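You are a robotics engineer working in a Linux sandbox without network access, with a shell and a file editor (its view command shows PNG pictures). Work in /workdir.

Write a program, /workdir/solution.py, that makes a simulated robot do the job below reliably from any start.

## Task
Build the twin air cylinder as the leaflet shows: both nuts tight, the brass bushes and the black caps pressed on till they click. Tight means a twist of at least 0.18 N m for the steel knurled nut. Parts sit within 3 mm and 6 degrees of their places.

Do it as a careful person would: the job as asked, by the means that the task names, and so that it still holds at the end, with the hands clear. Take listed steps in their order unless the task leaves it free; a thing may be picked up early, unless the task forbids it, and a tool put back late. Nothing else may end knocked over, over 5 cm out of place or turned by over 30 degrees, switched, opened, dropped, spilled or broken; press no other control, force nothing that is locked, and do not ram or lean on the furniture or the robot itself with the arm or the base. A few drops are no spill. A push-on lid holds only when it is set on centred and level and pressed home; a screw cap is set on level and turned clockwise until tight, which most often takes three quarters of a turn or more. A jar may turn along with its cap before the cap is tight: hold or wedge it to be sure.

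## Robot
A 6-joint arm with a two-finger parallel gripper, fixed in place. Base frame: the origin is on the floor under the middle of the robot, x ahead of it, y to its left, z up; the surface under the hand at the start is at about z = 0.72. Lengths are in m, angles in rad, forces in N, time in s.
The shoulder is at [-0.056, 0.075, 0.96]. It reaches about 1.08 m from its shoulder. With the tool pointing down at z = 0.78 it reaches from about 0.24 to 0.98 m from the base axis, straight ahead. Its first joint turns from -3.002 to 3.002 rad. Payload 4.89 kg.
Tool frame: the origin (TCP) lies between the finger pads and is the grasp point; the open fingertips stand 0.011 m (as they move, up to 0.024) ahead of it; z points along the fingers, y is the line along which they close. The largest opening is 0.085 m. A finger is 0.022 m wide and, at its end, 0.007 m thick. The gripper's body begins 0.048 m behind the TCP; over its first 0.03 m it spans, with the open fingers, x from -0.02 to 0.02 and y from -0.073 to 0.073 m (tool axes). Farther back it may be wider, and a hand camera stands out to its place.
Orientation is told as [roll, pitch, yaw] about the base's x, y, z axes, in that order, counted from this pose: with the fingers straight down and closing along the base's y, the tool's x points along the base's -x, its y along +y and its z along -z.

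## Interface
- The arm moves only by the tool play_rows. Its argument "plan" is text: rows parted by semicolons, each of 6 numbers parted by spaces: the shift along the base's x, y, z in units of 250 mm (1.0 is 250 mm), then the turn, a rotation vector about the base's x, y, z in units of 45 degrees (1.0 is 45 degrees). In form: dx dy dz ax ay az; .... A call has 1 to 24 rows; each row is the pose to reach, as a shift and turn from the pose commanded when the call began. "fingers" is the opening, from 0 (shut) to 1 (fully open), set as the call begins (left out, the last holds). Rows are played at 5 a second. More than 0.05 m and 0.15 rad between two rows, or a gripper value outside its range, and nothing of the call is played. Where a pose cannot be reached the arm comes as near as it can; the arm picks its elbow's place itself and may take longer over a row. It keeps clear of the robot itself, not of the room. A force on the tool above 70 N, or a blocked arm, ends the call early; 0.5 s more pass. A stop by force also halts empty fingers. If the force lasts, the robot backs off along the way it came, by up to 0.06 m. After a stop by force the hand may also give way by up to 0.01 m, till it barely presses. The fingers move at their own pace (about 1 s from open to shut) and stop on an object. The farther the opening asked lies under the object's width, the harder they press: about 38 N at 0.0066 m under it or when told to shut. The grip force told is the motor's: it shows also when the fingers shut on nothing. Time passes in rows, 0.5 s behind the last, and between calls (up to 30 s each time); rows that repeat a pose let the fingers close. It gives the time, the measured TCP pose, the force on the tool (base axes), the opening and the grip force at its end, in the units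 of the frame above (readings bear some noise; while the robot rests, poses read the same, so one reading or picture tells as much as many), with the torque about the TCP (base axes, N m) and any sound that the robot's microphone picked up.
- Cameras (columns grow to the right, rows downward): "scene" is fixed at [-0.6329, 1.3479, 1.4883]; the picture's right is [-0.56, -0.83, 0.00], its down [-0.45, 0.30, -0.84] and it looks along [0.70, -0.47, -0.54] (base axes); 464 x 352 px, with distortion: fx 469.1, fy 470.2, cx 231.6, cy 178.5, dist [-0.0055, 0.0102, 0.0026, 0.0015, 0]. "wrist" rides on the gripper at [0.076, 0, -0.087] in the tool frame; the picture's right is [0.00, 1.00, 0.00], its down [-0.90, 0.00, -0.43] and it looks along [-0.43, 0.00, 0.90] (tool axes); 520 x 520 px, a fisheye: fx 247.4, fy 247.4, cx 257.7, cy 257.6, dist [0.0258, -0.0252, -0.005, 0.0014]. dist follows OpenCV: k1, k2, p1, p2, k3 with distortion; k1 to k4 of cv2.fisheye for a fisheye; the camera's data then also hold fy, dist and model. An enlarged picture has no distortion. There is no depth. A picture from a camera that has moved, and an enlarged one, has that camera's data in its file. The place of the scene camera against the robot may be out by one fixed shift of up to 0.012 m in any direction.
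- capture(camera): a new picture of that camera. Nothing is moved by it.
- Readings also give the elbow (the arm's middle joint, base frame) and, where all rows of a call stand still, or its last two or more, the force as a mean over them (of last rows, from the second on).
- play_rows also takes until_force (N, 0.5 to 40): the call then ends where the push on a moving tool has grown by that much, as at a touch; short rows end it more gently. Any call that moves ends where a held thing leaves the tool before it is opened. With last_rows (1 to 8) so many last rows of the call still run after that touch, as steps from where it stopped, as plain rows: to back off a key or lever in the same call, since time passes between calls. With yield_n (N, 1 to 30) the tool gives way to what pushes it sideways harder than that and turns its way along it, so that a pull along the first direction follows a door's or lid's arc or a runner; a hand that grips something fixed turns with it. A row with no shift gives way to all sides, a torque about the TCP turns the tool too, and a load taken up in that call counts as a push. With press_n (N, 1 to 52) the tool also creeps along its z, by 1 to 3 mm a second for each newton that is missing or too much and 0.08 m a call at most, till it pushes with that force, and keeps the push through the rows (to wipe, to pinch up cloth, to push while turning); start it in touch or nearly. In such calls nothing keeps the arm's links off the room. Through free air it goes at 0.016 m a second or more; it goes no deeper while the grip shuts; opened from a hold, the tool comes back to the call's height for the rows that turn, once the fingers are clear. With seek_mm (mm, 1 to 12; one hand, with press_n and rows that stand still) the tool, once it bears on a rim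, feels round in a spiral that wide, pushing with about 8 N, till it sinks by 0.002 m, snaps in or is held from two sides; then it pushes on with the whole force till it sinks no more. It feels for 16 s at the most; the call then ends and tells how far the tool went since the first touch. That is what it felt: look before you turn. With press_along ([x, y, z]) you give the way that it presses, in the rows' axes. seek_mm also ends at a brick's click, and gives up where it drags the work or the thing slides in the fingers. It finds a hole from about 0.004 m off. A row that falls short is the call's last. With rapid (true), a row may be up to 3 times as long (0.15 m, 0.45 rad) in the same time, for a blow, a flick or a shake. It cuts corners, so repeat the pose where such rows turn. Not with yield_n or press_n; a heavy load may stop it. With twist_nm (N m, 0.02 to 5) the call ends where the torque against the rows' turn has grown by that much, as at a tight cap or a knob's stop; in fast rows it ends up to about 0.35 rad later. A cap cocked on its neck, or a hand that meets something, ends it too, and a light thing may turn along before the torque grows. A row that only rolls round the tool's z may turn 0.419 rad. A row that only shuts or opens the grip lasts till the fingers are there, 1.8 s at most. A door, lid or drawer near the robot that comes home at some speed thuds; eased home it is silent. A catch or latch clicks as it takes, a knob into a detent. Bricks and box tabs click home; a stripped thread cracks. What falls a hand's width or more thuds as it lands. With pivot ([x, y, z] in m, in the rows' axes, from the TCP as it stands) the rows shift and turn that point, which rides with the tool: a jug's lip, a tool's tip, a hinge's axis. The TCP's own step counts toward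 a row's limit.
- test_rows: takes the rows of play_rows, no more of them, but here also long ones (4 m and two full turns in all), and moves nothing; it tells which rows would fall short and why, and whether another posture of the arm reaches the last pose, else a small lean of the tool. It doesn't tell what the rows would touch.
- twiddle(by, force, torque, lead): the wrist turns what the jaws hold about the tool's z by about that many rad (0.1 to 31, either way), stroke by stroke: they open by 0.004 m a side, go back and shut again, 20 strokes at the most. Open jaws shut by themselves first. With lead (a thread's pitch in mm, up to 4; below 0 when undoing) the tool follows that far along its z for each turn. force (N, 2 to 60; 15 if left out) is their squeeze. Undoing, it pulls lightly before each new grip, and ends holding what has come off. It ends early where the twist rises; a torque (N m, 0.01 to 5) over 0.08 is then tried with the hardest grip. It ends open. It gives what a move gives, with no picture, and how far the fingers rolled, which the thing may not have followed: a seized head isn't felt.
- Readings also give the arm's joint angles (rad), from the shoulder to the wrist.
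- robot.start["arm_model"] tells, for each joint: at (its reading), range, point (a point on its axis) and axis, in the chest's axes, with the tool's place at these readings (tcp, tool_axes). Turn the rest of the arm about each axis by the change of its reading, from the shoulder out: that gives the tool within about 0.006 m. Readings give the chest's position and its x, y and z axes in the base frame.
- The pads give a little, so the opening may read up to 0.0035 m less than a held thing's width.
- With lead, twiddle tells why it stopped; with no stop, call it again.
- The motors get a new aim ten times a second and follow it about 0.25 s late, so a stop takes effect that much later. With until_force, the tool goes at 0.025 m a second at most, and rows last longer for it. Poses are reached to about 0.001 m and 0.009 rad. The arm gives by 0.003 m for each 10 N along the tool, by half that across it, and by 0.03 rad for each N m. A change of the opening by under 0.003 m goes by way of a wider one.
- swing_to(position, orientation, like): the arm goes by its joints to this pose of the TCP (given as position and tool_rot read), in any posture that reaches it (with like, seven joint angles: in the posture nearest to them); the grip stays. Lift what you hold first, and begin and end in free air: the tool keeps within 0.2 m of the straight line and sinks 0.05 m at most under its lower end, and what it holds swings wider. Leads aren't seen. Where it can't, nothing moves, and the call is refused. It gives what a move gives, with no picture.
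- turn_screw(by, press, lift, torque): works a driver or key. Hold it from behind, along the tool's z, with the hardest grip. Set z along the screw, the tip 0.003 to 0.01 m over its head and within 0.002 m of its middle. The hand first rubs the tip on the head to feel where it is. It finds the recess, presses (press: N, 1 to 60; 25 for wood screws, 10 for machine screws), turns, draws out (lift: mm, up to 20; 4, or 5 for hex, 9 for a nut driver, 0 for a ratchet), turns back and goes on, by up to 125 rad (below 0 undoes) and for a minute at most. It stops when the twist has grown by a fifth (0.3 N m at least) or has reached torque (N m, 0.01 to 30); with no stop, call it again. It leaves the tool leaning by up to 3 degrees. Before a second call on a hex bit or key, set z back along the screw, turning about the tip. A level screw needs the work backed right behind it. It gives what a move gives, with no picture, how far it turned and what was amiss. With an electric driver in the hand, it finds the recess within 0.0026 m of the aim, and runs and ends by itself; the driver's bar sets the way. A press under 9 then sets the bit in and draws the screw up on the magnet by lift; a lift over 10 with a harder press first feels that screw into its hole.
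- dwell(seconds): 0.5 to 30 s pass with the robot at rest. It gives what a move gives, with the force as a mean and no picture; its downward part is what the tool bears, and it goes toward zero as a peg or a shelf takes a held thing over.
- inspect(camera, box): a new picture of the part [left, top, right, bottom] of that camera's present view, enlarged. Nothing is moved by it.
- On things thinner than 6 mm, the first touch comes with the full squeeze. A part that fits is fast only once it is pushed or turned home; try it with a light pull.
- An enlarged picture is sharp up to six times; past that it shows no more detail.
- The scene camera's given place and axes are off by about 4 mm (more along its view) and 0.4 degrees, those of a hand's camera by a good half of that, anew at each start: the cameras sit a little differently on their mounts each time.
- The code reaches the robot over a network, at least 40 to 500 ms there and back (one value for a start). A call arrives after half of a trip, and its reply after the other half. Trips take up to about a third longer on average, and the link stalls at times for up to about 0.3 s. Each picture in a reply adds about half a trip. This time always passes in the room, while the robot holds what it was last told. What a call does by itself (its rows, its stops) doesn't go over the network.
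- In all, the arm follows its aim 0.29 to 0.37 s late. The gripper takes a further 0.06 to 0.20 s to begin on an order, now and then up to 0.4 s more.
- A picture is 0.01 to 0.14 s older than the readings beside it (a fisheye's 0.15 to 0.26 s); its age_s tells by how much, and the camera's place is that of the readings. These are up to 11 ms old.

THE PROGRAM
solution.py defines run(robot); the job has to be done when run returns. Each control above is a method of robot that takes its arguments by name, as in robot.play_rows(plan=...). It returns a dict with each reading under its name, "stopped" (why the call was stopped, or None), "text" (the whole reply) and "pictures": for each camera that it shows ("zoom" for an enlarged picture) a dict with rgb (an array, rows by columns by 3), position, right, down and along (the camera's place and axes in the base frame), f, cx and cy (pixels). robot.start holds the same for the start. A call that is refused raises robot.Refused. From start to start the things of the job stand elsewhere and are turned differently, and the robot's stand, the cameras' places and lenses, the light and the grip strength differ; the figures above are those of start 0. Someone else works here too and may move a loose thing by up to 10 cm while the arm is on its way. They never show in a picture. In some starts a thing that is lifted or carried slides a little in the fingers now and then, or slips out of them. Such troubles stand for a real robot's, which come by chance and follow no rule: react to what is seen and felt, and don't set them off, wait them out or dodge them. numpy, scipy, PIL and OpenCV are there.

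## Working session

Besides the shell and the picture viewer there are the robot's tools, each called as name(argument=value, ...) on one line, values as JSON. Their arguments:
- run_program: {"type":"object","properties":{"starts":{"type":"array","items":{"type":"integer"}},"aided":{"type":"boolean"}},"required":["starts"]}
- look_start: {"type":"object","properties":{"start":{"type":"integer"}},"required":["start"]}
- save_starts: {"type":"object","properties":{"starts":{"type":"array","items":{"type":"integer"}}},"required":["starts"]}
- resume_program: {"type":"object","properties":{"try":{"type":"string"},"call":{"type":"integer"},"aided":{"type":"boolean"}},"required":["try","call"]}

Start 0 reads:
clock: 0.0
position: [0.2711, 0.5672, 1.0582]
tool_rot: [0.0, 0.0, 0.0]
wrist_force: [-0.1, 0.2, 0.9]
torque: [-0.01, -0.03, -0.03]
grip_width: 0.0853
gripper_force: 0.1
joint angles: [0.991, 0.25, 0.0, 1.504, 1.754, 1.571, 0.993]
elbow: [0.1122, 0.0918, 1.371]
chest position: [-0.0, -0.0001, 0.9599]
chest axes: [[1.0, -0.0004, 0.0], [0.0004, 1.0, 0.0], [0.0, 0.0, 1.0]]
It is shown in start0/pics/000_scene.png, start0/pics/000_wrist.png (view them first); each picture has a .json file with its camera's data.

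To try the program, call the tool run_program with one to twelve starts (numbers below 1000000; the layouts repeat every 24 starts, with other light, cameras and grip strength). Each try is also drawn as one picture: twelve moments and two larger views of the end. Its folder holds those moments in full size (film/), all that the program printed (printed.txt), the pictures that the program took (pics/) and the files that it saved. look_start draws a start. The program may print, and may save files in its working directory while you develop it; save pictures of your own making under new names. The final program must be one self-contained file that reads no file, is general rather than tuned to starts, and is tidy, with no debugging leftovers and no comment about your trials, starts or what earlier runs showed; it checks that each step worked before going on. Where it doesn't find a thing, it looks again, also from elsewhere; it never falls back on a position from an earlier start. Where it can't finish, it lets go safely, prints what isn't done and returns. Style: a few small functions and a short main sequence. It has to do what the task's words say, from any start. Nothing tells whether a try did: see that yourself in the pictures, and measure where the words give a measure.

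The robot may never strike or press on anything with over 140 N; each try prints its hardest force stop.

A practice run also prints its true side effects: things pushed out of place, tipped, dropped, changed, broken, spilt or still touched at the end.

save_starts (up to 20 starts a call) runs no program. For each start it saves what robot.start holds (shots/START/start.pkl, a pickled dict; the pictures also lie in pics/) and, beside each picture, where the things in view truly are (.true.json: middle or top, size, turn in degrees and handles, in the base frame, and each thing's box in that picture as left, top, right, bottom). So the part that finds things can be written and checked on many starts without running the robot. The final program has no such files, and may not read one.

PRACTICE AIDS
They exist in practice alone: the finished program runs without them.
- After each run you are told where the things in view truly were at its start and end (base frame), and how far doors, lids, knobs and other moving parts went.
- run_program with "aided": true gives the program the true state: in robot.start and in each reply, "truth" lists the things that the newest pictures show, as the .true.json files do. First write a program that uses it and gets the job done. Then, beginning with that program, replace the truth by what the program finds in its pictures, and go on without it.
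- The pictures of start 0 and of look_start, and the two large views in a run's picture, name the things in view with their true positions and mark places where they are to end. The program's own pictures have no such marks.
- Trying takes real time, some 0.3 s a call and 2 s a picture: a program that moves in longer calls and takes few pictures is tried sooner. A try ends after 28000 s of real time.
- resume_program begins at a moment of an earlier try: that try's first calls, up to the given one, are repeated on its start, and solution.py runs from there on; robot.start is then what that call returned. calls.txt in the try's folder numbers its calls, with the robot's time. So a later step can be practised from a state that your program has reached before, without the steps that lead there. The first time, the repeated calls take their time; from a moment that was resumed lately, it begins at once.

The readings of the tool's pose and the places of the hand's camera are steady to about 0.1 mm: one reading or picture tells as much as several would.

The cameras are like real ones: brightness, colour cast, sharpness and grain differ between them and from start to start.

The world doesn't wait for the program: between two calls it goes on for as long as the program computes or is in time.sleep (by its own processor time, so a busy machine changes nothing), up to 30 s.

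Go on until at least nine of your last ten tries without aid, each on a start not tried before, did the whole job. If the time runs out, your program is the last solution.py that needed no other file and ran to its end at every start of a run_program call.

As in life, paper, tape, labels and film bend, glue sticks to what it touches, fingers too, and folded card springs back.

```bash
cd /workdir; ls -laR . | head -50; cat start0/pics/*.json; nproc; free -g; python3 -c "import cv2, numpy, scipy; print(cv2.__version__, numpy.__version__, scipy.__version__)"
```

```text
.:
total 16
drwxr-xr-x  4 agent agent 4096 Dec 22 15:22 .
drwxr-xr-x 22 root  root  4096 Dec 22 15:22 ..
drwxr-xr-x  2 agent agent 4096 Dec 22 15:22 pics
drwxr-xr-x  3 agent agent 4096 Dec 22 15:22 start0

./pics:
total 8
drwxr-xr-x 2 agent agent 4096 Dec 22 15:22 .
drwxr-xr-x 4 agent agent 4096 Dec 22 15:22 ..

./start0:
total 12
drwxr-xr-x 3 agent agent 4096 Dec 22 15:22 .
drwxr-xr-x 4 agent agent 4096 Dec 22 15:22 ..
drwxr-xr-x 2 agent agent 4096 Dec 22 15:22 pics

./start0/pics:
total 612
drwxr-xr-x 2 agent agent   4096 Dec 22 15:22 .
drwxr-xr-x 3 agent agent   4096 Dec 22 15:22 ..
-rw-r--r-- 1 agent agent    278 Jan  1  1970 000_scene.json
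-rw-r--r-- 1 agent agent 234955 Jan  1  1970 000_scene.png
-rw-r--r-- 1 agent agent    267 Jan  1  1970 000_wrist.json
-rw-r--r-- 1 agent agent 370470 Jan  1  1970 000_wrist.png
{"position": [-0.6329, 1.3479, 1.4883], "right": [-0.5627, -0.8267, 0.0], "down": [-0.4469, 0.3042, -0.8412], "along": [0.6954, -0.4734, -0.5407], "f": 469.1, "cx": 231.6, "cy": 178.5, "fy": 470.2, "dist": [-0.0055, 0.0102, 0.0026, 0.0015, 0], "model": "radial", "age_s": 0.041}{"position": [0.1942, 0.5667, 1.1441], "right": [-0.0, 1.0, 0.0004], "down": [0.902, -0.0001, 0.4319], "along": [0.4319, 0.0003, -0.902], "f": 247.4, "cx": 257.7, "cy": 257.6, "fy": 247.4, "dist": [0.0258, -0.0252, -0.005, 0.0014], "model": "fisheye", "age_s": 0.213}2
               total        used        free      shared  buff/cache   available
Mem:               3           0           3           0           0           3
Swap:              0           0           0
4.12.0 2.3.5 1.16.1
```

View /workdir/start0/pics/000_scene.png

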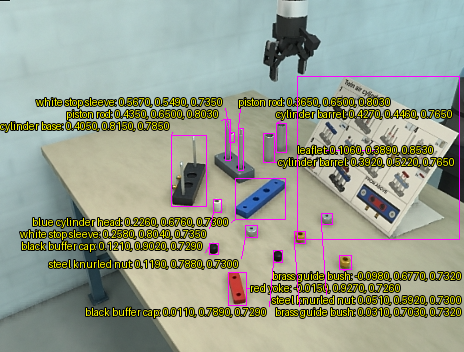

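View /workdir/start0/pics/000_wrist.png

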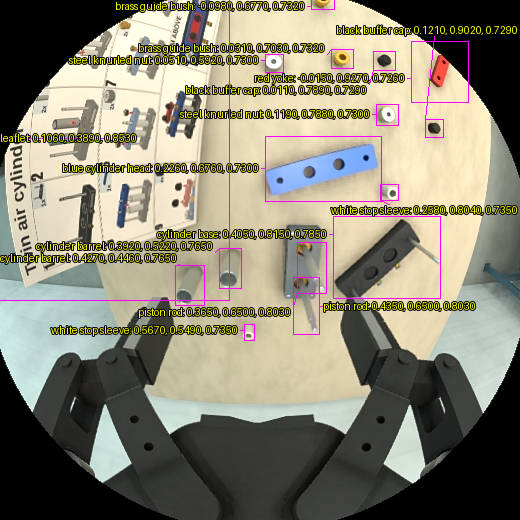

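save_starts(starts=[0,1,2,3,4,5,6,7,8,9,10,11])

```text
shots/0: start.pkl, pics/000_scene.true.json, pics/000_wrist.true.json
shots/1: start.pkl, pics/000_scene.true.json, pics/000_wrist.true.json
shots/2: start.pkl, pics/000_scene.true.json, pics/000_wrist.true.json
shots/3: start.pkl, pics/000_scene.true.json, pics/000_wrist.true.json
shots/4: start.pkl, pics/000_scene.true.json, pics/000_wrist.true.json
shots/5: start.pkl, pics/000_scene.true.json, pics/000_wrist.true.json
shots/6: start.pkl, pics/000_scene.true.json, pics/000_wrist.true.json
shots/7: start.pkl, pics/000_scene.true.json, pics/000_wrist.true.json
shots/8: start.pkl, pics/000_scene.true.json, pics/000_wrist.true.json
shots/9: start.pkl, pics/000_scene.true.json, pics/000_wrist.true.json
shots/10: start.pkl, pics/000_scene.true.json, pics/000_wrist.true.json
shots/11: start.pkl, pics/000_scene.true.json, pics/000_wrist.true.json
```

```bash
cd /workdir; ls -R shots | head -30; cat shots/0/pics/*scene*.true.json; python3 -c "
import pickle
d=pickle.load(open('shots/0/start.pkl','rb'))
for k,v in d.items():
    if k!='pictures': print(k, v)
for k,v in d['pictures'].items():
    print(k,{a:(b if a!='rgb' else b.shape) for a,b in v.items()})
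"
```

```text
shots:
0
1
10
11
2
3
4
5
6
7
8
9

shots/0:
pics
start.pkl

shots/0/pics:
000_scene.json
000_scene.png
000_scene.true.json
000_wrist.json
000_wrist.png
000_wrist.true.json

shots/1:
pics
start.pkl

{"time_s": 0.0, "things": [{"name": "cylinder base", "centre": [0.405, 0.815, 0.785], "size": [0.19, 0.076, 0.13], "yaw": 137.0, "tilt": 0, "foot_top_z": [0.72, 0.85], "box": [171, 135, 206, 206]}, {"name": "blue cylinder head", "centre": [0.226, 0.676, 0.73], "size": [0.19, 0.042, 0.02], "yaw": -72.0, "tilt": 0, "foot_top_z": [0.72, 0.74], "box": [235, 178, 285, 219]}, {"name": "red yoke", "centre": [-0.015, 0.927, 0.726], "size": [0.084, 0.026, 0.012], "yaw": -24.0, "tilt": 0, "foot_top_z": [0.72, 0.732], "box": [228, 272, 246, 305]}, {"name": "cylinder barrel", "centre": [0.427, 0.446, 0.765], "size": [0.03, 0.03, 0.09], "yaw": 13.0, "tilt": 0, "foot_top_z": [0.72, 0.81], "box": [276, 123, 286, 152]}, {"name": "piston rod", "centre": [0.435, 0.65, 0.803], "size": [0.025, 0.025, 0.156], "yaw": 180.0, "tilt": 0, "foot_top_z": [0.725, 0.881], "box": [225, 119, 230, 160]}, {"name": "white stop sleeve", "centre": [0.258, 0.804, 0.735], "size": [0.022, 0.022, 0.03], "yaw": -61.0, "tilt": 0, "foot_top_z": [0.72, 0.75], "box": [213, 199, 221, 212]}, {"name": "cylinder barrel", "centre": [0.392, 0.522, 0.765], "size": [0.03, 0.03, 0.09], "yaw": -143.0, "tilt": 0, "foot_top_z": [0.72, 0.81], "box": [263, 133, 274, 162]}, {"name": "piston rod", "centre": [0.365, 0.65, 0.803], "size": [0.025, 0.025, 0.156], "yaw": 180.0, "tilt": 0, "foot_top_z": [0.725, 0.881], "box": [238, 128, 243, 170]}, {"name": "white stop sleeve", "centre": [0.567, 0.549, 0.735], "size": [0.022, 0.022, 0.03], "yaw": 49.0, "tilt": 0, "foot_top_z": [0.72, 0.75], "box": [229, 132, 234, 142]}, {"name":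 "steel knurled nut", "centre": [0.119, 0.788, 0.73], "size": [0.028, 0.028, 0.02], "yaw": -44.0, "tilt": 0, "foot_top_z": [0.72, 0.74], "box": [245, 225, 257, 237]}, {"name": "brass guide bush", "centre": [-0.098, 0.677, 0.732], "size": [0.025, 0.025, 0.024], "yaw": -110.0, "tilt": 0, "foot_top_z": [0.72, 0.744], "box": [339, 255, 351, 269]}, {"name": "black buffer cap", "centre": [0.121, 0.902, 0.729], "size": [0.022, 0.022, 0.019], "yaw": -21.0, "tilt": 0, "foot_top_z": [0.72, 0.739], "box": [209, 243, 218, 254]}, {"name": "steel knurled nut", "centre": [0.051, 0.592, 0.73], "size": [0.028, 0.028, 0.02], "yaw": -165.0, "tilt": 0, "foot_top_z": [0.72, 0.74], "box": [321, 213, 332, 224]}, {"name": "brass guide bush", "centre": [0.031, 0.703, 0.732], "size": [0.025, 0.025, 0.024], "yaw": -99.0, "tilt": 0, "foot_top_z": [0.72, 0.744], "box": [294, 231, 305, 243]}, {"name": "black buffer cap", "centre": [0.011, 0.789, 0.729], "size": [0.022, 0.022, 0.019], "yaw": 31.0, "tilt": 0, "foot_top_z": [0.72, 0.739], "box": [273, 250, 282, 262]}, {"name": "leaflet", "centre": [0.106, 0.389, 0.853], "size": [0.42, 0.193, 0.265], "yaw": 173.0, "tilt": 0, "foot_top_z": [0.72, 0.985], "box": [297, 76, 459, 239]}]}stopped None
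text clock: 0.0
position: [0.2711, 0.5672, 1.0582]
tool_rot: [0.0, 0.0, 0.0]
wrist_force: [-0.1, 0.2, 0.9]
torque: [-0.01, -0.03, -0.03]
grip_width: 0.0853
gripper_force: 0.1
joint angles: [0.991, 0.25, 0.0, 1.504, 1.754, 1.571, 0.993]
elbow: [0.1122, 0.0918, 1.371]
chest position: [-0.0, -0.0001, 0.9599]
chest axes: [[1.0, -0.0004, 0.0], [0.0004, 1.0, 0.0], [0.0, 0.0, 1.0]]
clock 0.0
position [0.2711, 0.5672, 1.0582]
tool_rot [0.0, 0.0, 0.0]
wrist_force [-0.1, 0.2, 0.9]
torque [-0.01, -0.03, -0.03]
grip_width 0.0853
gripper_force 0.1
joint angles [0.991, 0.25, 0.0, 1.504, 1.754, 1.571, 0.993]
elbow [0.1122, 0.0918, 1.371]
chest position [-0.0, -0.0001, 0.9599]
chest axes [[1.0, -0.0004, 0.0], [0.0004, 1.0, 0.0], [0.0, 0.0, 1.0]]
arm_model {'at': [0.99205, 0.25011, 0.0, 1.50395, 1.75406, 1.5708, 0.99239], 'range': [[-2.96706, 2.96706], [-1.65806, 1.95477], [0.0, 0.0], [0.03491, 2.86234], [-1.15192, 4.76475], [-2.96706, 2.96706], [-3.05433, 3.05433]], 'point': [[0.06, 0.0, 0.0], [-0.0555, 0.0755, 0.0], [-0.0555, 0.0755, 0.0], [0.1117, 0.0919, 0.4118], [0.3225, 0.4145, 0.3403], [0.2162, 0.484, 0.3403], [0.2708, 0.5677, 0.2403]], 'axis': [[0.0, 0.0, 1.0], [-0.8372, 0.5469, 0.0], [0.0, 0.0, 0.0], [-0.8372, 0.5469, 0.0], [0.8372, -0.5469, 0.0], [-0.5469, -0.8372, 0.0], [0.0, 0.0, -1.0]], 'slides': [False, False, False, False, False, False, False], 'tcp': [0.2708, 0.5677, 0.0983], 'tool_axes': [[-1.0, 0.0004, 0.0], [0.0004, 1.0, 0.0], [0.0, 0.0, -1.0]]}
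scene {'position': array([-0.6329,  1.3479,  1.4883]), 'right': array([-0.5627, -0.8267,  0.    ]), 'down': array([-0.4469,  0.3042, -0.8412]), 'along': array([ 0.6954, -0.4734, -0.5407]), 'f': 469.1, 'cx': 231.6, 'cy': 178.5, 'fy': 470.2, 'dist': array([-0.0055,  0.0102,  0.0026,  0.0015,  0.    ]), 'model': 'radial', 'age_s': 0.041, 'rgb': (352, 464, 3)}
wrist {'position': array([0.1942, 0.5667, 1.1441]), 'right': array([-0.e+00,  1.e+00,  4.e-04]), 'down': array([ 9.020e-01, -1.000e-04,  4.319e-01]), 'along': array([ 4.319e-01,  3.000e-04, -9.020e-01]), 'f': 247.4, 'cx': 257.7, 'cy': 257.6, 'fy': 247.4, 'dist': array([ 0.0258, -0.0252, -0.005 ,  0.0014]), 'model': 'fisheye', 'age_s': 0.213, 'rgb': (520, 520, 3)}
```

save_starts(starts=[12,13,14,15,16,17,18,19,20,21,22,23])

```text
shots/12: start.pkl, pics/000_scene.true.json, pics/000_wrist.true.json
shots/13: start.pkl, pics/000_scene.true.json, pics/000_wrist.true.json
shots/14: start.pkl, pics/000_scene.true.json, pics/000_wrist.true.json
shots/15: start.pkl, pics/000_scene.true.json, pics/000_wrist.true.json
shots/16: start.pkl, pics/000_scene.true.json, pics/000_wrist.true.json
shots/17: start.pkl, pics/000_scene.true.json, pics/000_wrist.true.json
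shots/18: start.pkl, pics/000_scene.true.json, pics/000_wrist.true.json
shots/19: start.pkl, pics/000_scene.true.json, pics/000_wrist.true.json
shots/20: start.pkl, pics/000_scene.true.json, pics/000_wrist.true.json
shots/21: start.pkl, pics/000_scene.true.json, pics/000_wrist.true.json
shots/22: start.pkl, pics/000_scene.true.json, pics/000_wrist.true.json
shots/23: start.pkl, pics/000_scene.true.json, pics/000_wrist.true.json
```

```bash
cd /workdir; mkdir -p dev; cat > dev/mont.py <<'E'
import cv2, numpy as np, sys
def mont(files, cols, out, scale=1.0):
    ims=[cv2.imread(f) if isinstance(f,str) else f for f in files]
    h=max(i.shape[0] for i in ims); w=max(i.shape[1] for i in ims)
    rows=(len(ims)+cols-1)//cols
    M=np.zeros((rows*h,cols*w,3),np.uint8)
    for k,i in enumerate(ims):
        M[(k//cols)*h:(k//cols)*h+i.shape[0],(k%cols)*w:(k%cols)*w+i.shape[1]]=i
    if scale!=1: M=cv2.resize(M,None,fx=scale,fy=scale,interpolation=cv2.INTER_AREA if scale<1 else cv2.INTER_CUBIC)
    cv2.imwrite(out,M)
if __name__=='__main__':
    mont(sys.argv[4:],int(sys.argv[2]),sys.argv[1],float(sys.argv[3]))
E
python3 dev/mont.py dev/m.png 4 1 shots/{0..11}/pics/000_scene.png
```

```text
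(no output)
```

View /workdir/dev/m.png

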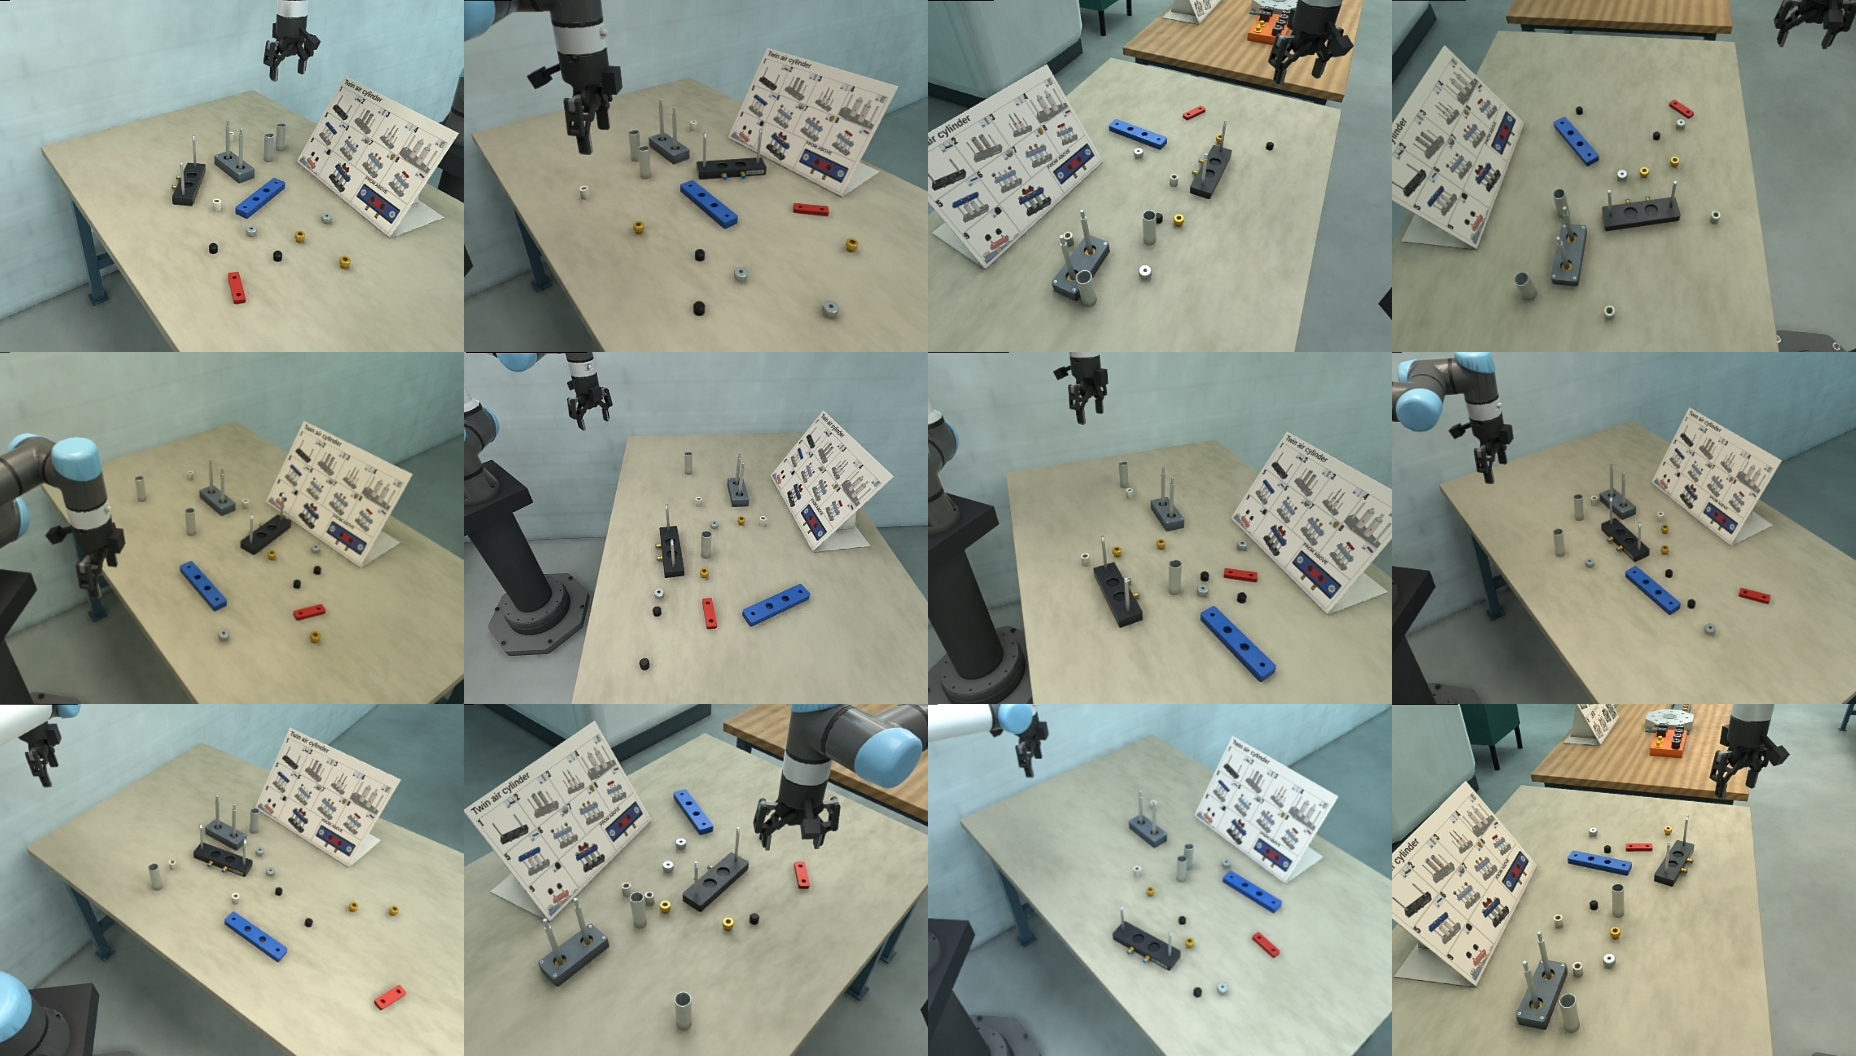

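```bash
cd /workdir; cat > dev/lay.py <<'E'
import json, pickle, numpy as np, cv2
from mont import mont
ims=[]
col={'cylinder base':(0,0,0),'blue cylinder head':(255,0,0),'red yoke':(0,0,255),'cylinder barrel':(0,150,0),'piston rod':(200,0,200),'white stop sleeve':(200,200,0),'steel knurled nut':(120,120,120),'brass guide bush':(0,180,255),'black buffer cap':(0,0,0),'leaflet':(100,100,200)}
for s in range(24):
    d=pickle.load(open(f'../shots/{s}/start.pkl','rb'))
    T=json.load(open(f'../shots/{s}/pics/000_scene.true.json'))['things']
    W=json.load(open(f'../shots/{s}/pics/000_wrist.true.json'))['things']
    n=len(T)
    for w in W:
        if not any(w['centre']==t['centre'] for t in T): T.append(w)
    im=np.full((330,330,3),255,np.uint8)
    P=lambda x,y:(int(165-y*150),int(165-x*150))
    cv2.circle(im,P(0,0),5,(0,0,0),-1); cv2.circle(im,P(0,0),int(.98*150),(200,200,200),1)
    for t in T:
        c=t['centre'];a=np.radians(t['yaw']);u=np.array([np.cos(a),np.sin(a)]);v=np.array([-u[1],u[0]])
        pts=np.array([P(*(np.array(c[:2])+i*u*t['size'][0]/2+j*v*t['size'][1]/2)) for i,j in((1,1),(1,-1),(-1,-1),(-1,1))])
        cv2.polylines(im,[pts],True,col.get(t['name'],(0,255,0)),1)
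    cv2.drawMarker(im,P(*d['position'][:2]),(0,0,255)); cv2.putText(im,str(s),(5,20),0,.7,(0,0,0))
    ims.append(im)
    b=[t for t in T if t['name']=='cylinder base'][0]
    r=[np.hypot(t['centre'][0]-.06,t['centre'][1]) for t in T if t['name'] in col and t['name']!='leaflet']
    print(s,n,len(T),d['position'],d['tool_rot'],d['chest position'],'base',b['centre'],b['yaw'],'r %.2f %.2f'%(min(r),max(r)),set(t['name'] for t in T)-set(col), d['pictures']['scene']['position'],d['pictures']['scene']['f'],d['pictures']['wrist']['f'])
    if s==0: sizes={t['name']:t['size'] for t in T}
    for t in T:
        if t['name'] in sizes and sizes[t['name']]!=t['size']: print('   ',t)
mont(ims,6,'m.png')
E
cd dev; python3 lay.py
```

```text
0 16 16 [0.2711, 0.5672, 1.0582] [0.0, 0.0, 0.0] [-0.0, -0.0001, 0.9599] base [0.405, 0.815, 0.785] 137.0 r 0.58 0.93 set() [-0.6329  1.3479  1.4883] 469.1 247.4
1 15 15 [0.4326, 0.2079, 1.0155] [0.0, 0.0, 0.0] [-0.0, 0.0002, 0.96] base [0.658, 0.58, 0.785] 16.0 r 0.47 0.95 set() [ 0.7048 -0.3858  1.3488] 410.4 247.4
2 15 15 [0.5271, 0.1614, 1.061] [0.0, 0.0, 0.0] [0.0001, 0.0001, 0.9602] base [0.645, 0.275, 0.785] 135.0 r 0.61 0.91 set() [-0.0358  0.6811  1.4635] 384.1 247.4
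3 15 15 [0.5336, 0.3174, 1.0677] [0.0, 0.0, 0.0] [-0.0002, -0.0001, 0.96] base [0.283, 0.644, 0.785] 104.0 r 0.51 1.03 set() [-0.2193  0.6313  1.5605] 379.6 247.4
4 15 15 [0.4652, -0.0331, 0.987] [-0.002, 0.0, 0.002] [-0.0001, 0.0, 0.96] base [0.746, 0.488, 0.785] -122.0 r 0.59 0.95 set() [ 0.8353 -0.6675  1.6532] 469.1 247.4
5 15 15 [0.2785, 0.3747, 0.9883] [0.0, 0.002, 0.002] [-0.0, 0.0002, 0.9601] base [0.691, 0.29, 0.785] -39.0 r 0.69 1.04 set() [ 1.1925 -0.1607  1.4449] 319.9 247.4
6 15 15 [0.3944, 0.3318, 1.038] [0.0, 0.0, 0.0] [0.0001, -0.0001, 0.9599] base [0.628, 0.036, 0.785] 139.0 r 0.44 0.86 set() [ 0.9667 -0.5265  1.391 ] 377.2 247.4
7 15 15 [0.3538, 0.2503, 1.0678] [0.0, 0.0, 0.0] [0.0002, 0.0001, 0.96] base [0.648, 0.417, 0.785] -46.0 r 0.53 1.02 set() [ 0.8162 -0.6795  1.6979] 469.1 247.4
8 15 15 [0.0686, 0.5981, 1.0589] [0.0, 0.0, 0.0] [-0.0001, 0.0002, 0.96] base [0.503, 0.55, 0.785] -34.0 r 0.53 0.96 set() [ 0.4287 -0.2914  1.6116] 378.6 247.4
9 15 15 [0.3764, 0.3749, 0.9813] [0.0, 0.0, 0.0] [-0.0001, 0.0, 0.9601] base [0.529, 0.504, 0.785] 137.0 r 0.54 0.92 set() [-0.283   0.5779  1.5584] 469.1 247.4
10 15 15 [0.3038, 0.4761, 1.0664] [0.0, 0.0, 0.0] [0.0001, -0.0, 0.9598] base [0.636, 0.125, 0.785] -29.0 r 0.59 0.95 set() [ 0.7318 -0.599   1.7932] 469.1 247.4
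11 15 15 [0.5623, 0.2284, 1.0388] [0.0, 0.0, 0.0] [0.0001, -0.0001, 0.9601] base [0.718, 0.228, 0.785] -59.0 r 0.70 1.00 set() [0.0725 0.8357 1.4189] 380.6 247.4
12 16 16 [0.5575, -0.057, 1.0612] [0.0, 0.0, 0.0] [0.0001, 0.0001, 0.9601] base [0.869, -0.355, 0.785] -94.0 r 0.55 0.96 set() [ 1.1325 -0.7302  1.6266] 338.4 247.4
13 15 15 [0.025, 0.6185, 1.0728] [0.0, 0.0, 0.0] [-0.0, -0.0001, 0.9601] base [0.557, 0.489, 0.785] 147.0 r 0.52 0.97 set() [0.5631 0.0046 1.6842] 373.7 247.4
14 15 15 [0.5269, 0.1922, 1.0651] [0.0, 0.0, 0.0] [-0.0001, 0.0, 0.96] base [0.457, 0.51, 0.785] 121.0 r 0.65 1.01 set() [ 0.8683 -0.3244  1.4179] 406.7 247.4
15 15 15 [0.0121, 0.4564, 1.0241] [0.0, 0.0, 0.0] [-0.0, -0.0002, 0.9599] base [0.46, 0.346, 0.785] -132.0 r 0.53 0.92 set() [-0.0229  0.7771  1.6412] 398.0 247.4
16 15 15 [0.2878, 0.56, 1.0674] [0.0, 0.0, 0.002] [0.0001, -0.0002, 0.9601] base [0.754, 0.413, 0.785] -107.0 r 0.51 0.91 set() [ 0.783  -0.3159  1.5197] 317.6 247.4
17 15 15 [0.4515, -0.1107, 1.03] [0.0, 0.0, 0.0] [0.0, 0.0, 0.96] base [0.705, 0.413, 0.785] 62.0 r 0.59 1.05 set() [ 0.8752 -0.6665  1.7583] 469.1 247.4
18 15 15 [0.0545, 0.6062, 0.9983] [0.0, 0.0, 0.0] [-0.0, 0.0001, 0.96] base [0.555, 0.635, 0.785] -136.0 r 0.59 0.90 set() [ 0.7866 -0.5272  1.593 ] 469.1 247.4
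19 15 15 [0.1571, 0.431, 1.0743] [0.0, 0.0, 0.0] [0.0, -0.0002, 0.9599] base [0.296, 0.611, 0.785] 38.0 r 0.42 0.87 set() [ 0.3121 -0.2942  1.3884] 342.6 247.4
20 15 15 [0.5575, 0.0577, 1.0614] [0.0, 0.0, 0.0] [-0.0, 0.0, 0.96] base [0.83, 0.432, 0.785] -128.0 r 0.54 1.03 set() [ 0.9012 -0.2903  1.5428] 361.8 247.4
21 15 15 [0.2763, 0.3906, 0.9909] [0.0, 0.0, 0.002] [-0.0001, 0.0, 0.9601] base [0.546, 0.517, 0.785] 42.0 r 0.57 0.93 set() [ 0.6315 -0.2507  1.3732] 336.8 247.4
22 15 15 [0.4795, 0.3797, 1.0467] [0.0, 0.0, 0.0] [-0.0, -0.0, 0.9599] base [0.595, 0.527, 0.785] -17.0 r 0.58 0.97 set() [0.0065 0.8291 1.5344] 360.4 247.4
23 16 16 [0.4819, 0.3369, 1.0584] [0.0, 0.001, 0.002] [0.0, -0.0001, 0.96] base [0.745, -0.121, 0.785] 89.0 r 0.49 0.87 set() [0.9294 0.7515 1.4735] 364.8 247.4
```

View /workdir/dev/m.png

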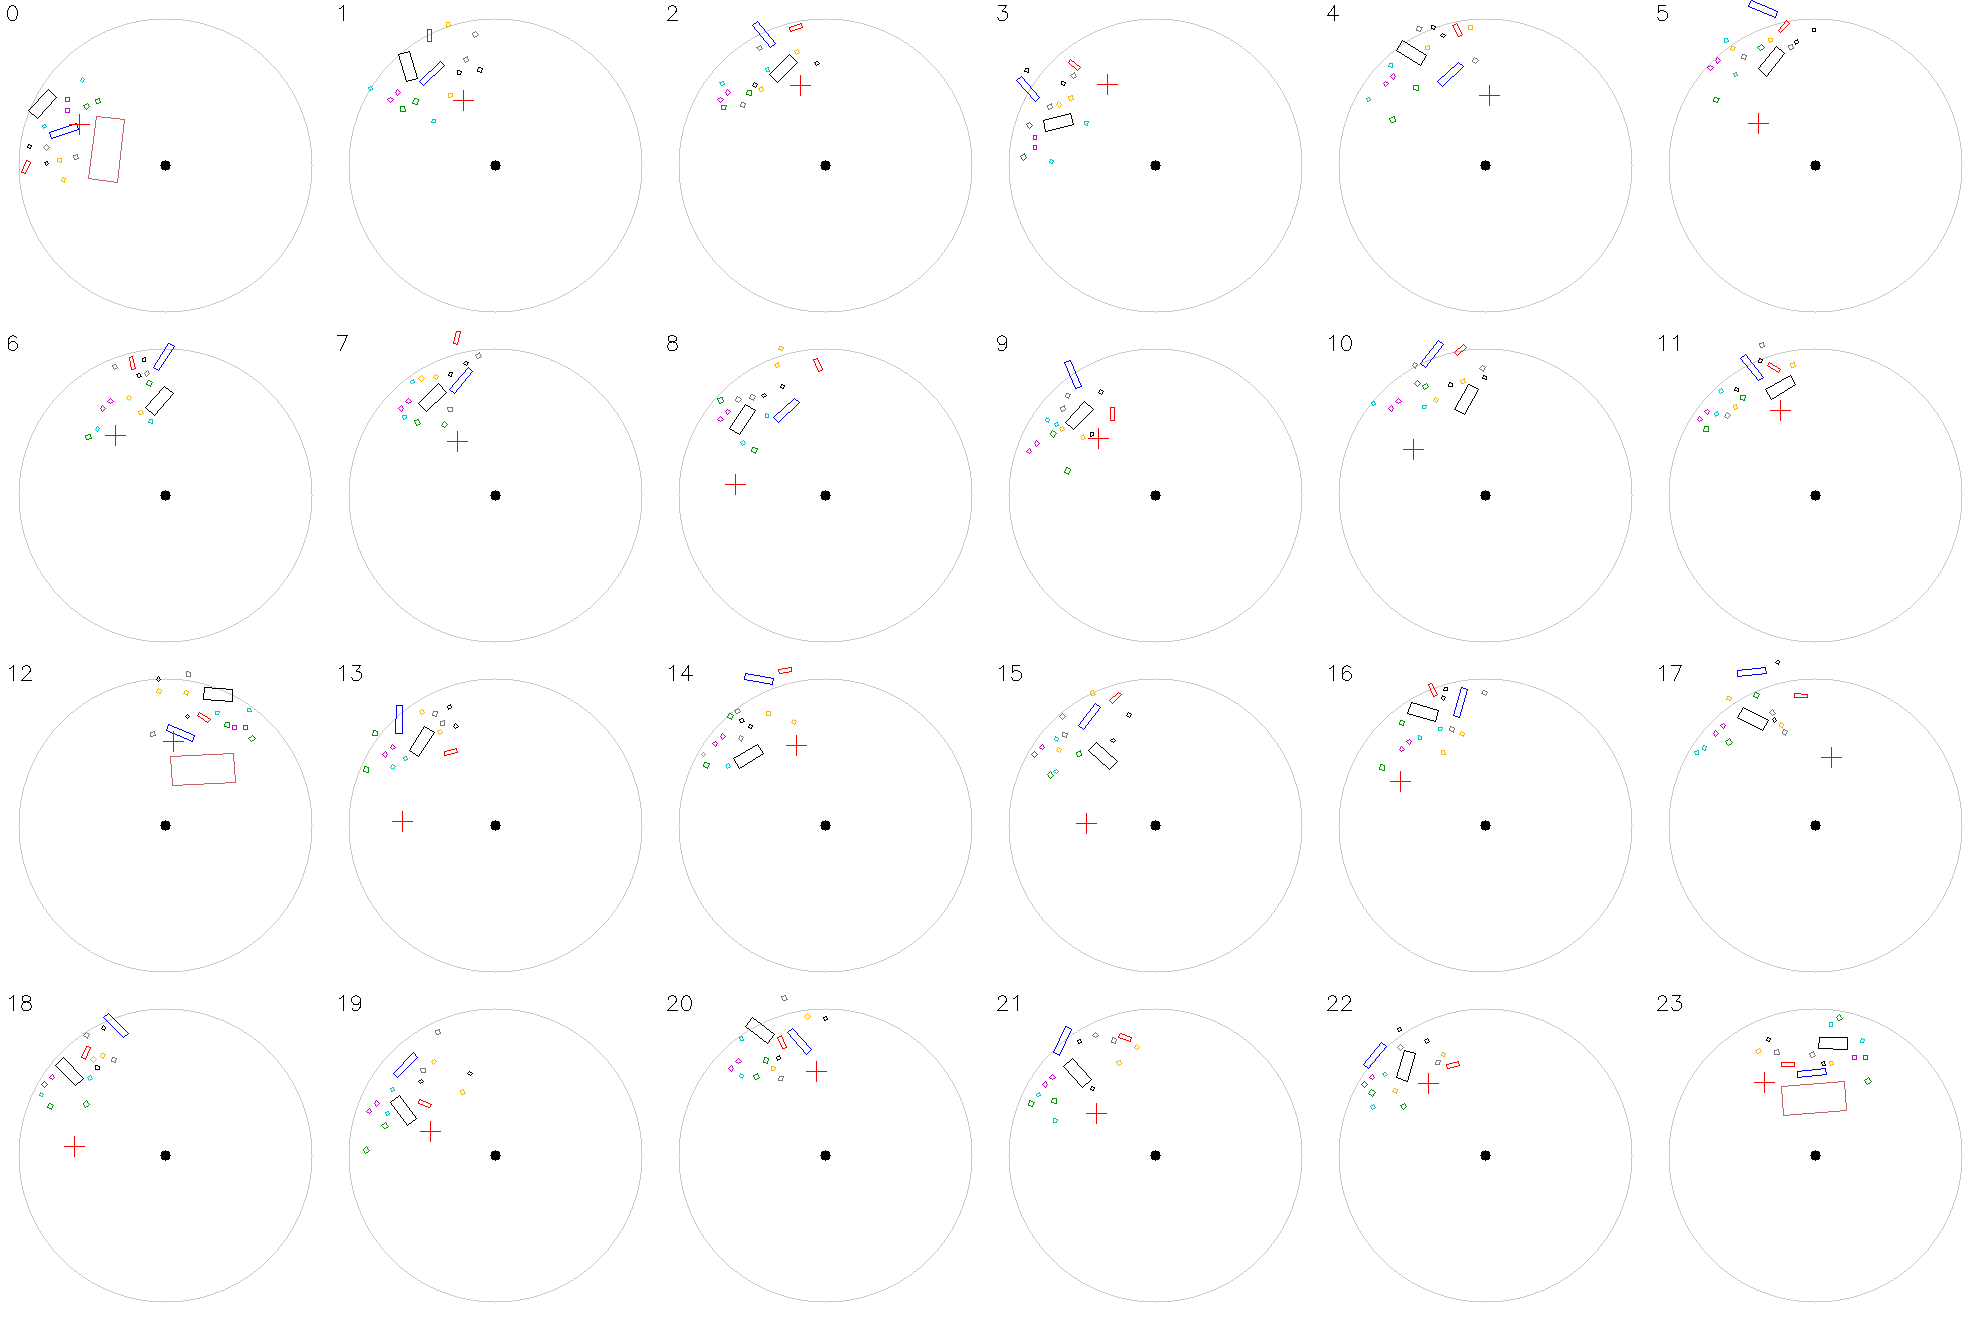

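```bash
cd /workdir; cat > solution.py <<'E'
import numpy as np, cv2, pickle
def run(robot):
    def z(name, cam, box):
        r=robot.inspect(camera=cam, box=box)
        p=r['pictures']['zoom']
        print(name, {k:(v if k!='rgb' else v.shape) for k,v in p.items()})
        cv2.imwrite(name+'.png', p['rgb'][...,::-1])
        return r
    r=z('leaf','scene',[262,42,442,200])
    print(r['text']); print(r.keys())
    z('leaf1','scene',[275,45,365,125])
    z('leaf2','scene',[345,65,440,145])
    z('leaf3','scene',[265,90,355,170])
    z('leaf4','scene',[330,115,420,195])
    z('base','scene',[225,110,310,190])
    z('rack','scene',[155,90,245,185])
    z('small','scene',[215,230,305,320])
    print(robot.start['truth'])
E
cat shots/1/pics/000_scene.true.json | head -c 600
```

```text
{"time_s": 0.0, "things": [{"name": "cylinder base", "centre": [0.658, 0.58, 0.785], "size": [0.19, 0.076, 0.13], "yaw": 16.0, "tilt": 0, "foot_top_z": [0.72, 0.85], "box": [232, 129, 303, 180]}, {"name": "blue cylinder head", "centre": [0.61, 0.42, 0.73], "size": [0.19, 0.042, 0.02], "yaw": -46.0, "tilt": 0, "foot_top_z": [0.72, 0.74], "box": [216, 180, 274, 229]}, {"name": "red yoke", "centre": [0.863, 0.437, 0.726], "size": [0.084, 0.026, 0.012], "yaw": -1.0, "tilt": 0, "foot_top_z": [0.72, 0.732], "box": [329, 203, 365, 216]}, {"name": "cylinder barrel", "centre": [0.372, 0.615, 0.765], "s
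```

run_program(starts=[1], aided=true)

```text
start 1: the program ran to its end; ended at 1 s after 8 calls; force stops 0; side effects: none; picture: runs/003_start1/film.png
truly, at the start (base frame, m): cylinder base middle [0.658, 0.58, 0.785], turned 16.0 degrees; blue cylinder head middle [0.61, 0.42, 0.73], turned -46.0 degrees; red yoke middle [0.863, 0.437, 0.726], turned -1.0 degrees; cylinder barrel middle [0.372, 0.615, 0.765], turned -179.0 degrees; piston rod middle [0.435, 0.697, 0.803], turned -45.0 degrees; white stop sleeve middle [0.293, 0.409, 0.735], turned -1.0 degrees; cylinder barrel middle [0.423, 0.529, 0.765], turned -14.0 degrees; piston rod middle [0.484, 0.647, 0.803], turned -45.0 degrees; white stop sleeve middle [0.512, 0.83, 0.735], turned 20.0 degrees; steel knurled nut middle [0.872, 0.132, 0.73], turned -51.0 degrees; brass guide bush middle [0.939, 0.311, 0.732], turned -173.0 degrees; black buffer cap middle [0.616, 0.237, 0.729], turned 84.0 degrees; steel knurled nut middle [0.705, 0.192, 0.73], turned -156.0 degrees; brass guide bush middle [0.466, 0.298, 0.732], turned -88.0 degrees; black buffer cap middle [0.633, 0.1, 0.729], turned -107.0 degrees
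truly, at the end (base frame, m): cylinder base middle [0.658, 0.58, 0.785], turned 16.0 degrees; blue cylinder head middle [0.61, 0.42, 0.73], turned -46.0 degrees; red yoke middle [0.863, 0.437, 0.726], turned -1.0 degrees; cylinder barrel middle [0.372, 0.615, 0.765], turned -179.0 degrees; piston rod middle [0.435, 0.697, 0.803], turned -45.0 degrees; white stop sleeve middle [0.293, 0.409, 0.735], turned -1.0 degrees; cylinder barrel middle [0.423, 0.529, 0.765], turned -14.0 degrees; piston rod middle [0.484, 0.647, 0.803], turned -45.0 degrees; white stop sleeve middle [0.512, 0.83, 0.735], turned 20.0 degrees; steel knurled nut middle [0.872, 0.132, 0.73], turned -51.0 degrees; brass guide bush middle [0.939, 0.311, 0.732], turned -173.0 degrees; black buffer cap middle [0.616, 0.237, 0.729], turned 84.0 degrees; steel knurled nut middle [0.705, 0.192, 0.73], turned -156.0 degrees; brass guide bush middle [0.466, 0.298, 0.732], turned -88.0 degrees; black buffer cap middle [0.633, 0.1, 0.729], turned -107.0 degrees
'cx': 350.2, 'cy': 330.0, 'age_s': 0.109, 'rgb': (354, 464, 3)}
small {'position': array([ 0.7048, -0.3858,  1.3488]), 'right': array([0.9895, 0.1445, 0.    ]), 'down': array([ 0.0805, -0.5512, -0.8305]), 'along': array([-0.12  ,  0.8218, -0.557 ]), 'f': 1622.7, 'cx': 119.9, 'cy': -202.8, 'age_s': 0.106, 'rgb': (354, 464, 3)}
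[{'name': 'cylinder base', 'centre': [0.658, 0.58, 0.785], 'size': [0.19, 0.076, 0.13], 'yaw': 16.0, 'tilt': 0, 'foot_top_z': [0.72, 0.85]}, {'name': 'blue cylinder head', 'centre': [0.61, 0.42, 0.73], 'size': [0.19, 0.042, 0.02], 'yaw': -46.0, 'tilt': 0, 'foot_top_z': [0.72, 0.74]}, {'name': 'red yoke', 'centre': [0.863, 0.437, 0.726], 'size': [0.084, 0.026, 0.012], 'yaw': -1.0, 'tilt': 0, 'foot_top_z': [0.72, 0.732]}, {'name': 'cylinder barrel', 'centre': [0.372, 0.615, 0.765], 'size': [0.03, 0.03, 0.09], 'yaw': -179.0, 'tilt': 0, 'foot_top_z': [0.72, 0.81]}, {'name': 'piston rod', 'centre': [0.435, 0.697, 0.803], 'size': [0.025, 0.025, 0.156], 'yaw': -45.0, 'tilt': 0, 'foot_top_z': [0.725, 0.881]}, {'name': 'white stop sleeve', 'centre': [0.293, 0.409, 0.735], 'size': [0.022, 0.022, 0.03], 'yaw': -1.0, 'tilt': 0, 'foot_top_z': [0.72, 0.75]}, {'name': 'cylinder barrel', 'centre': [0.423, 0.529, 0.765], 'size': [0.03, 0.03, 0.09], 'yaw': -14.0, 'tilt': 0, 'foot_top_z': [0.72, 0.81]}, {'name': 'piston rod', 'centre': [0.484, 0.647, 0.803], 'size': [0.025, 0.025, 0.156], 'yaw': -45.0, 'tilt': 0, 'foot_top_z': [0.725, 0.881]}, {'name': 'white stop sleeve', 'centre': [0.512, 0.83, 0.735], 'size': [0.022, 0.022, 0.03], 'yaw': 20.0, 'tilt': 0, 'foot_top_z': [0.72, 0.75]}, {'name': 'steel knurled nut', 'centre': [0.872, 0.132, 0.73], 'size': [0.028, 0.028, 0.02], 'yaw': -51.0, 'tilt': 0, 'foot_top_z': [0.72, 0.74]}, {'name': 'brass guide bush', 'centre': [0.939, 0.311, 0.732], 'size': [0.025, 0.025, 0.024], 'yaw': -173.0, 'tilt': 0, 'foot_top_z': [0.72, 0.744]}, {'name': 'black buffer cap', 'centre': [0.616, 0.237, 0.729], 'size': [0.022, 0.022, 0.019], 'yaw': 84.0, 'tilt': 0, 'foot_top_z': [0.72, 0.739]}, {'name': 'steel knurled nut', 'centre': [0.705, 0.192, 0.73], 'size': [0.028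, 0.028, 0.02], 'yaw': -156.0, 'tilt': 0, 'foot_top_z': [0.72, 0.74]}, {'name': 'brass guide bush', 'centre': [0.466, 0.298, 0.732], 'size': [0.025, 0.025, 0.024], 'yaw': -88.0, 'tilt': 0, 'foot_top_z': [0.72, 0.744]}, {'name': 'black buffer cap', 'centre': [0.633, 0.1, 0.729], 'size': [0.022, 0.022, 0.019], 'yaw': -107.0, 'tilt': 0, 'foot_top_z': [0.72, 0.739]}]
```

```bash
cd /workdir; ls runs/003_start1 runs/003_start1/*/; head -c 1800 runs/003_start1/printed.txt; cat runs/003_start1/calls.txt; cd runs/003_start1; python3 ../../dev/mont.py ../../dev/m.png 2 2 leaf1.png leaf2.png leaf3.png leaf4.png;  python3 ../../dev/mont.py ../../dev/m2.png 2 2 leaf.png base.png rack.png small.png
```

```text
runs/003_start1:
base.png
calls.txt
film
film.png
leaf.png
leaf1.png
leaf2.png
leaf3.png
leaf4.png
pics
printed.txt
rack.png
small.png
solution.py

runs/003_start1/film/:
00_0s.png
01_0s.png
02_0s.png
03_0s.png
04_0s.png
05_0s.png
06_1s.png
07_1s.png
08_1s.png
09_1s.png
10_1s.png
11_1s.png

runs/003_start1/pics/:
000_scene.json
000_scene.png
000_wrist.json
000_wrist.png
001_zoom.json
001_zoom.png
002_zoom.json
002_zoom.png
003_zoom.json
003_zoom.png
004_zoom.json
004_zoom.png
005_zoom.json
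005_zoom.png
006_zoom.json
006_zoom.png
007_zoom.json
007_zoom.png
008_zoom.json
008_zoom.png
leaf {'position': array([ 0.7048, -0.3858,  1.3488]), 'right': array([0.9895, 0.1445, 0.    ]), 'down': array([ 0.0805, -0.5512, -0.8305]), 'along': array([-0.12  ,  0.8218, -0.557 ]), 'f': 919.6, 'cx': -37.8, 'cy': 306.3, 'age_s': 0.105, 'rgb': (354, 464, 3)}
2.24 times; it has an f, cx and cy of its own
dict_keys(['stopped', 'text', '2.24 times; it has an f, cx and cy of its own', 'truth', 'pictures'])
leaf1 {'position': array([ 0.7048, -0.3858,  1.3488]), 'right': array([0.9895, 0.1445, 0.    ]), 'down': array([ 0.0805, -0.5512, -0.8305]), 'along': array([-0.12  ,  0.8218, -0.557 ]), 'f': 1814.0, 'cx': -159.1, 'cy': 590.6, 'age_s': 0.101, 'rgb': (354, 464, 3)}
leaf2 {'position': array([ 0.7048, -0.3858,  1.3488]), 'right': array([0.9895, 0.1445, 0.    ]), 'down': array([ 0.0805, -0.5512, -0.8305]), 'along': array([-0.12  ,  0.8218, -0.557 ]), 'f': 1814.0, 'cx': -479.0, 'cy': 502.4, 'age_s': 0.128, 'rgb': (354, 464, 3)}
leaf3 {'position': array([ 0.7048, -0.3858,  1.3488]), 'right': array([0.9895, 0.1445, 0.    ]), 'down': array([ 0.0805, -0.5512, -0.8305]), 'along': array([-0.12  ,  0.8218, -0.557 ]), 'f': 1817.7, 'cx': -115.3, 'cy': 391.9, 'age_s': 0.124, 'rgb': (354, 464, 3)}
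leaf4 {'position': array([ 0.7048, -0.3858,  1.3488]), 'right': array([0.9895, 0.1445, 0.    ]), 'down': array([ 0.0805, -0.5512, -0.8305]), 'along': array([-0.12  ,  0.8218, -0.557 ]), 'f': 1817.7, 'cx': -402.6, 'cy': 281.8, 'age_s': 0.13, 'rgb': (354, 464, 3)}
base {'position': array([ 0.7048, -0.3858,  1.3488]), 'right': array([0.9895, 0.1445, 0.    ]), 'down': array([ 0.0805, -0.5512, -0.8305]), 'along': array([-0.12  ,  0.8218, -0.557 ]), 'f': 1819.6, 'cx': 72.7, 'cy': 303.4, 'age_s': 0.103, 'rgb': (354, 464, 3)}
rack {'position': array([ 0.7048, -0.3858,  1.3488]), 'right': array([0.98951 0.1 s inspect
2 0.2 s inspect
3 0.3 s inspect
4 0.5 s inspect
5 0.6 s inspect
6 0.8 s inspect
7 0.9 s inspect
8 1.0 s inspect
```

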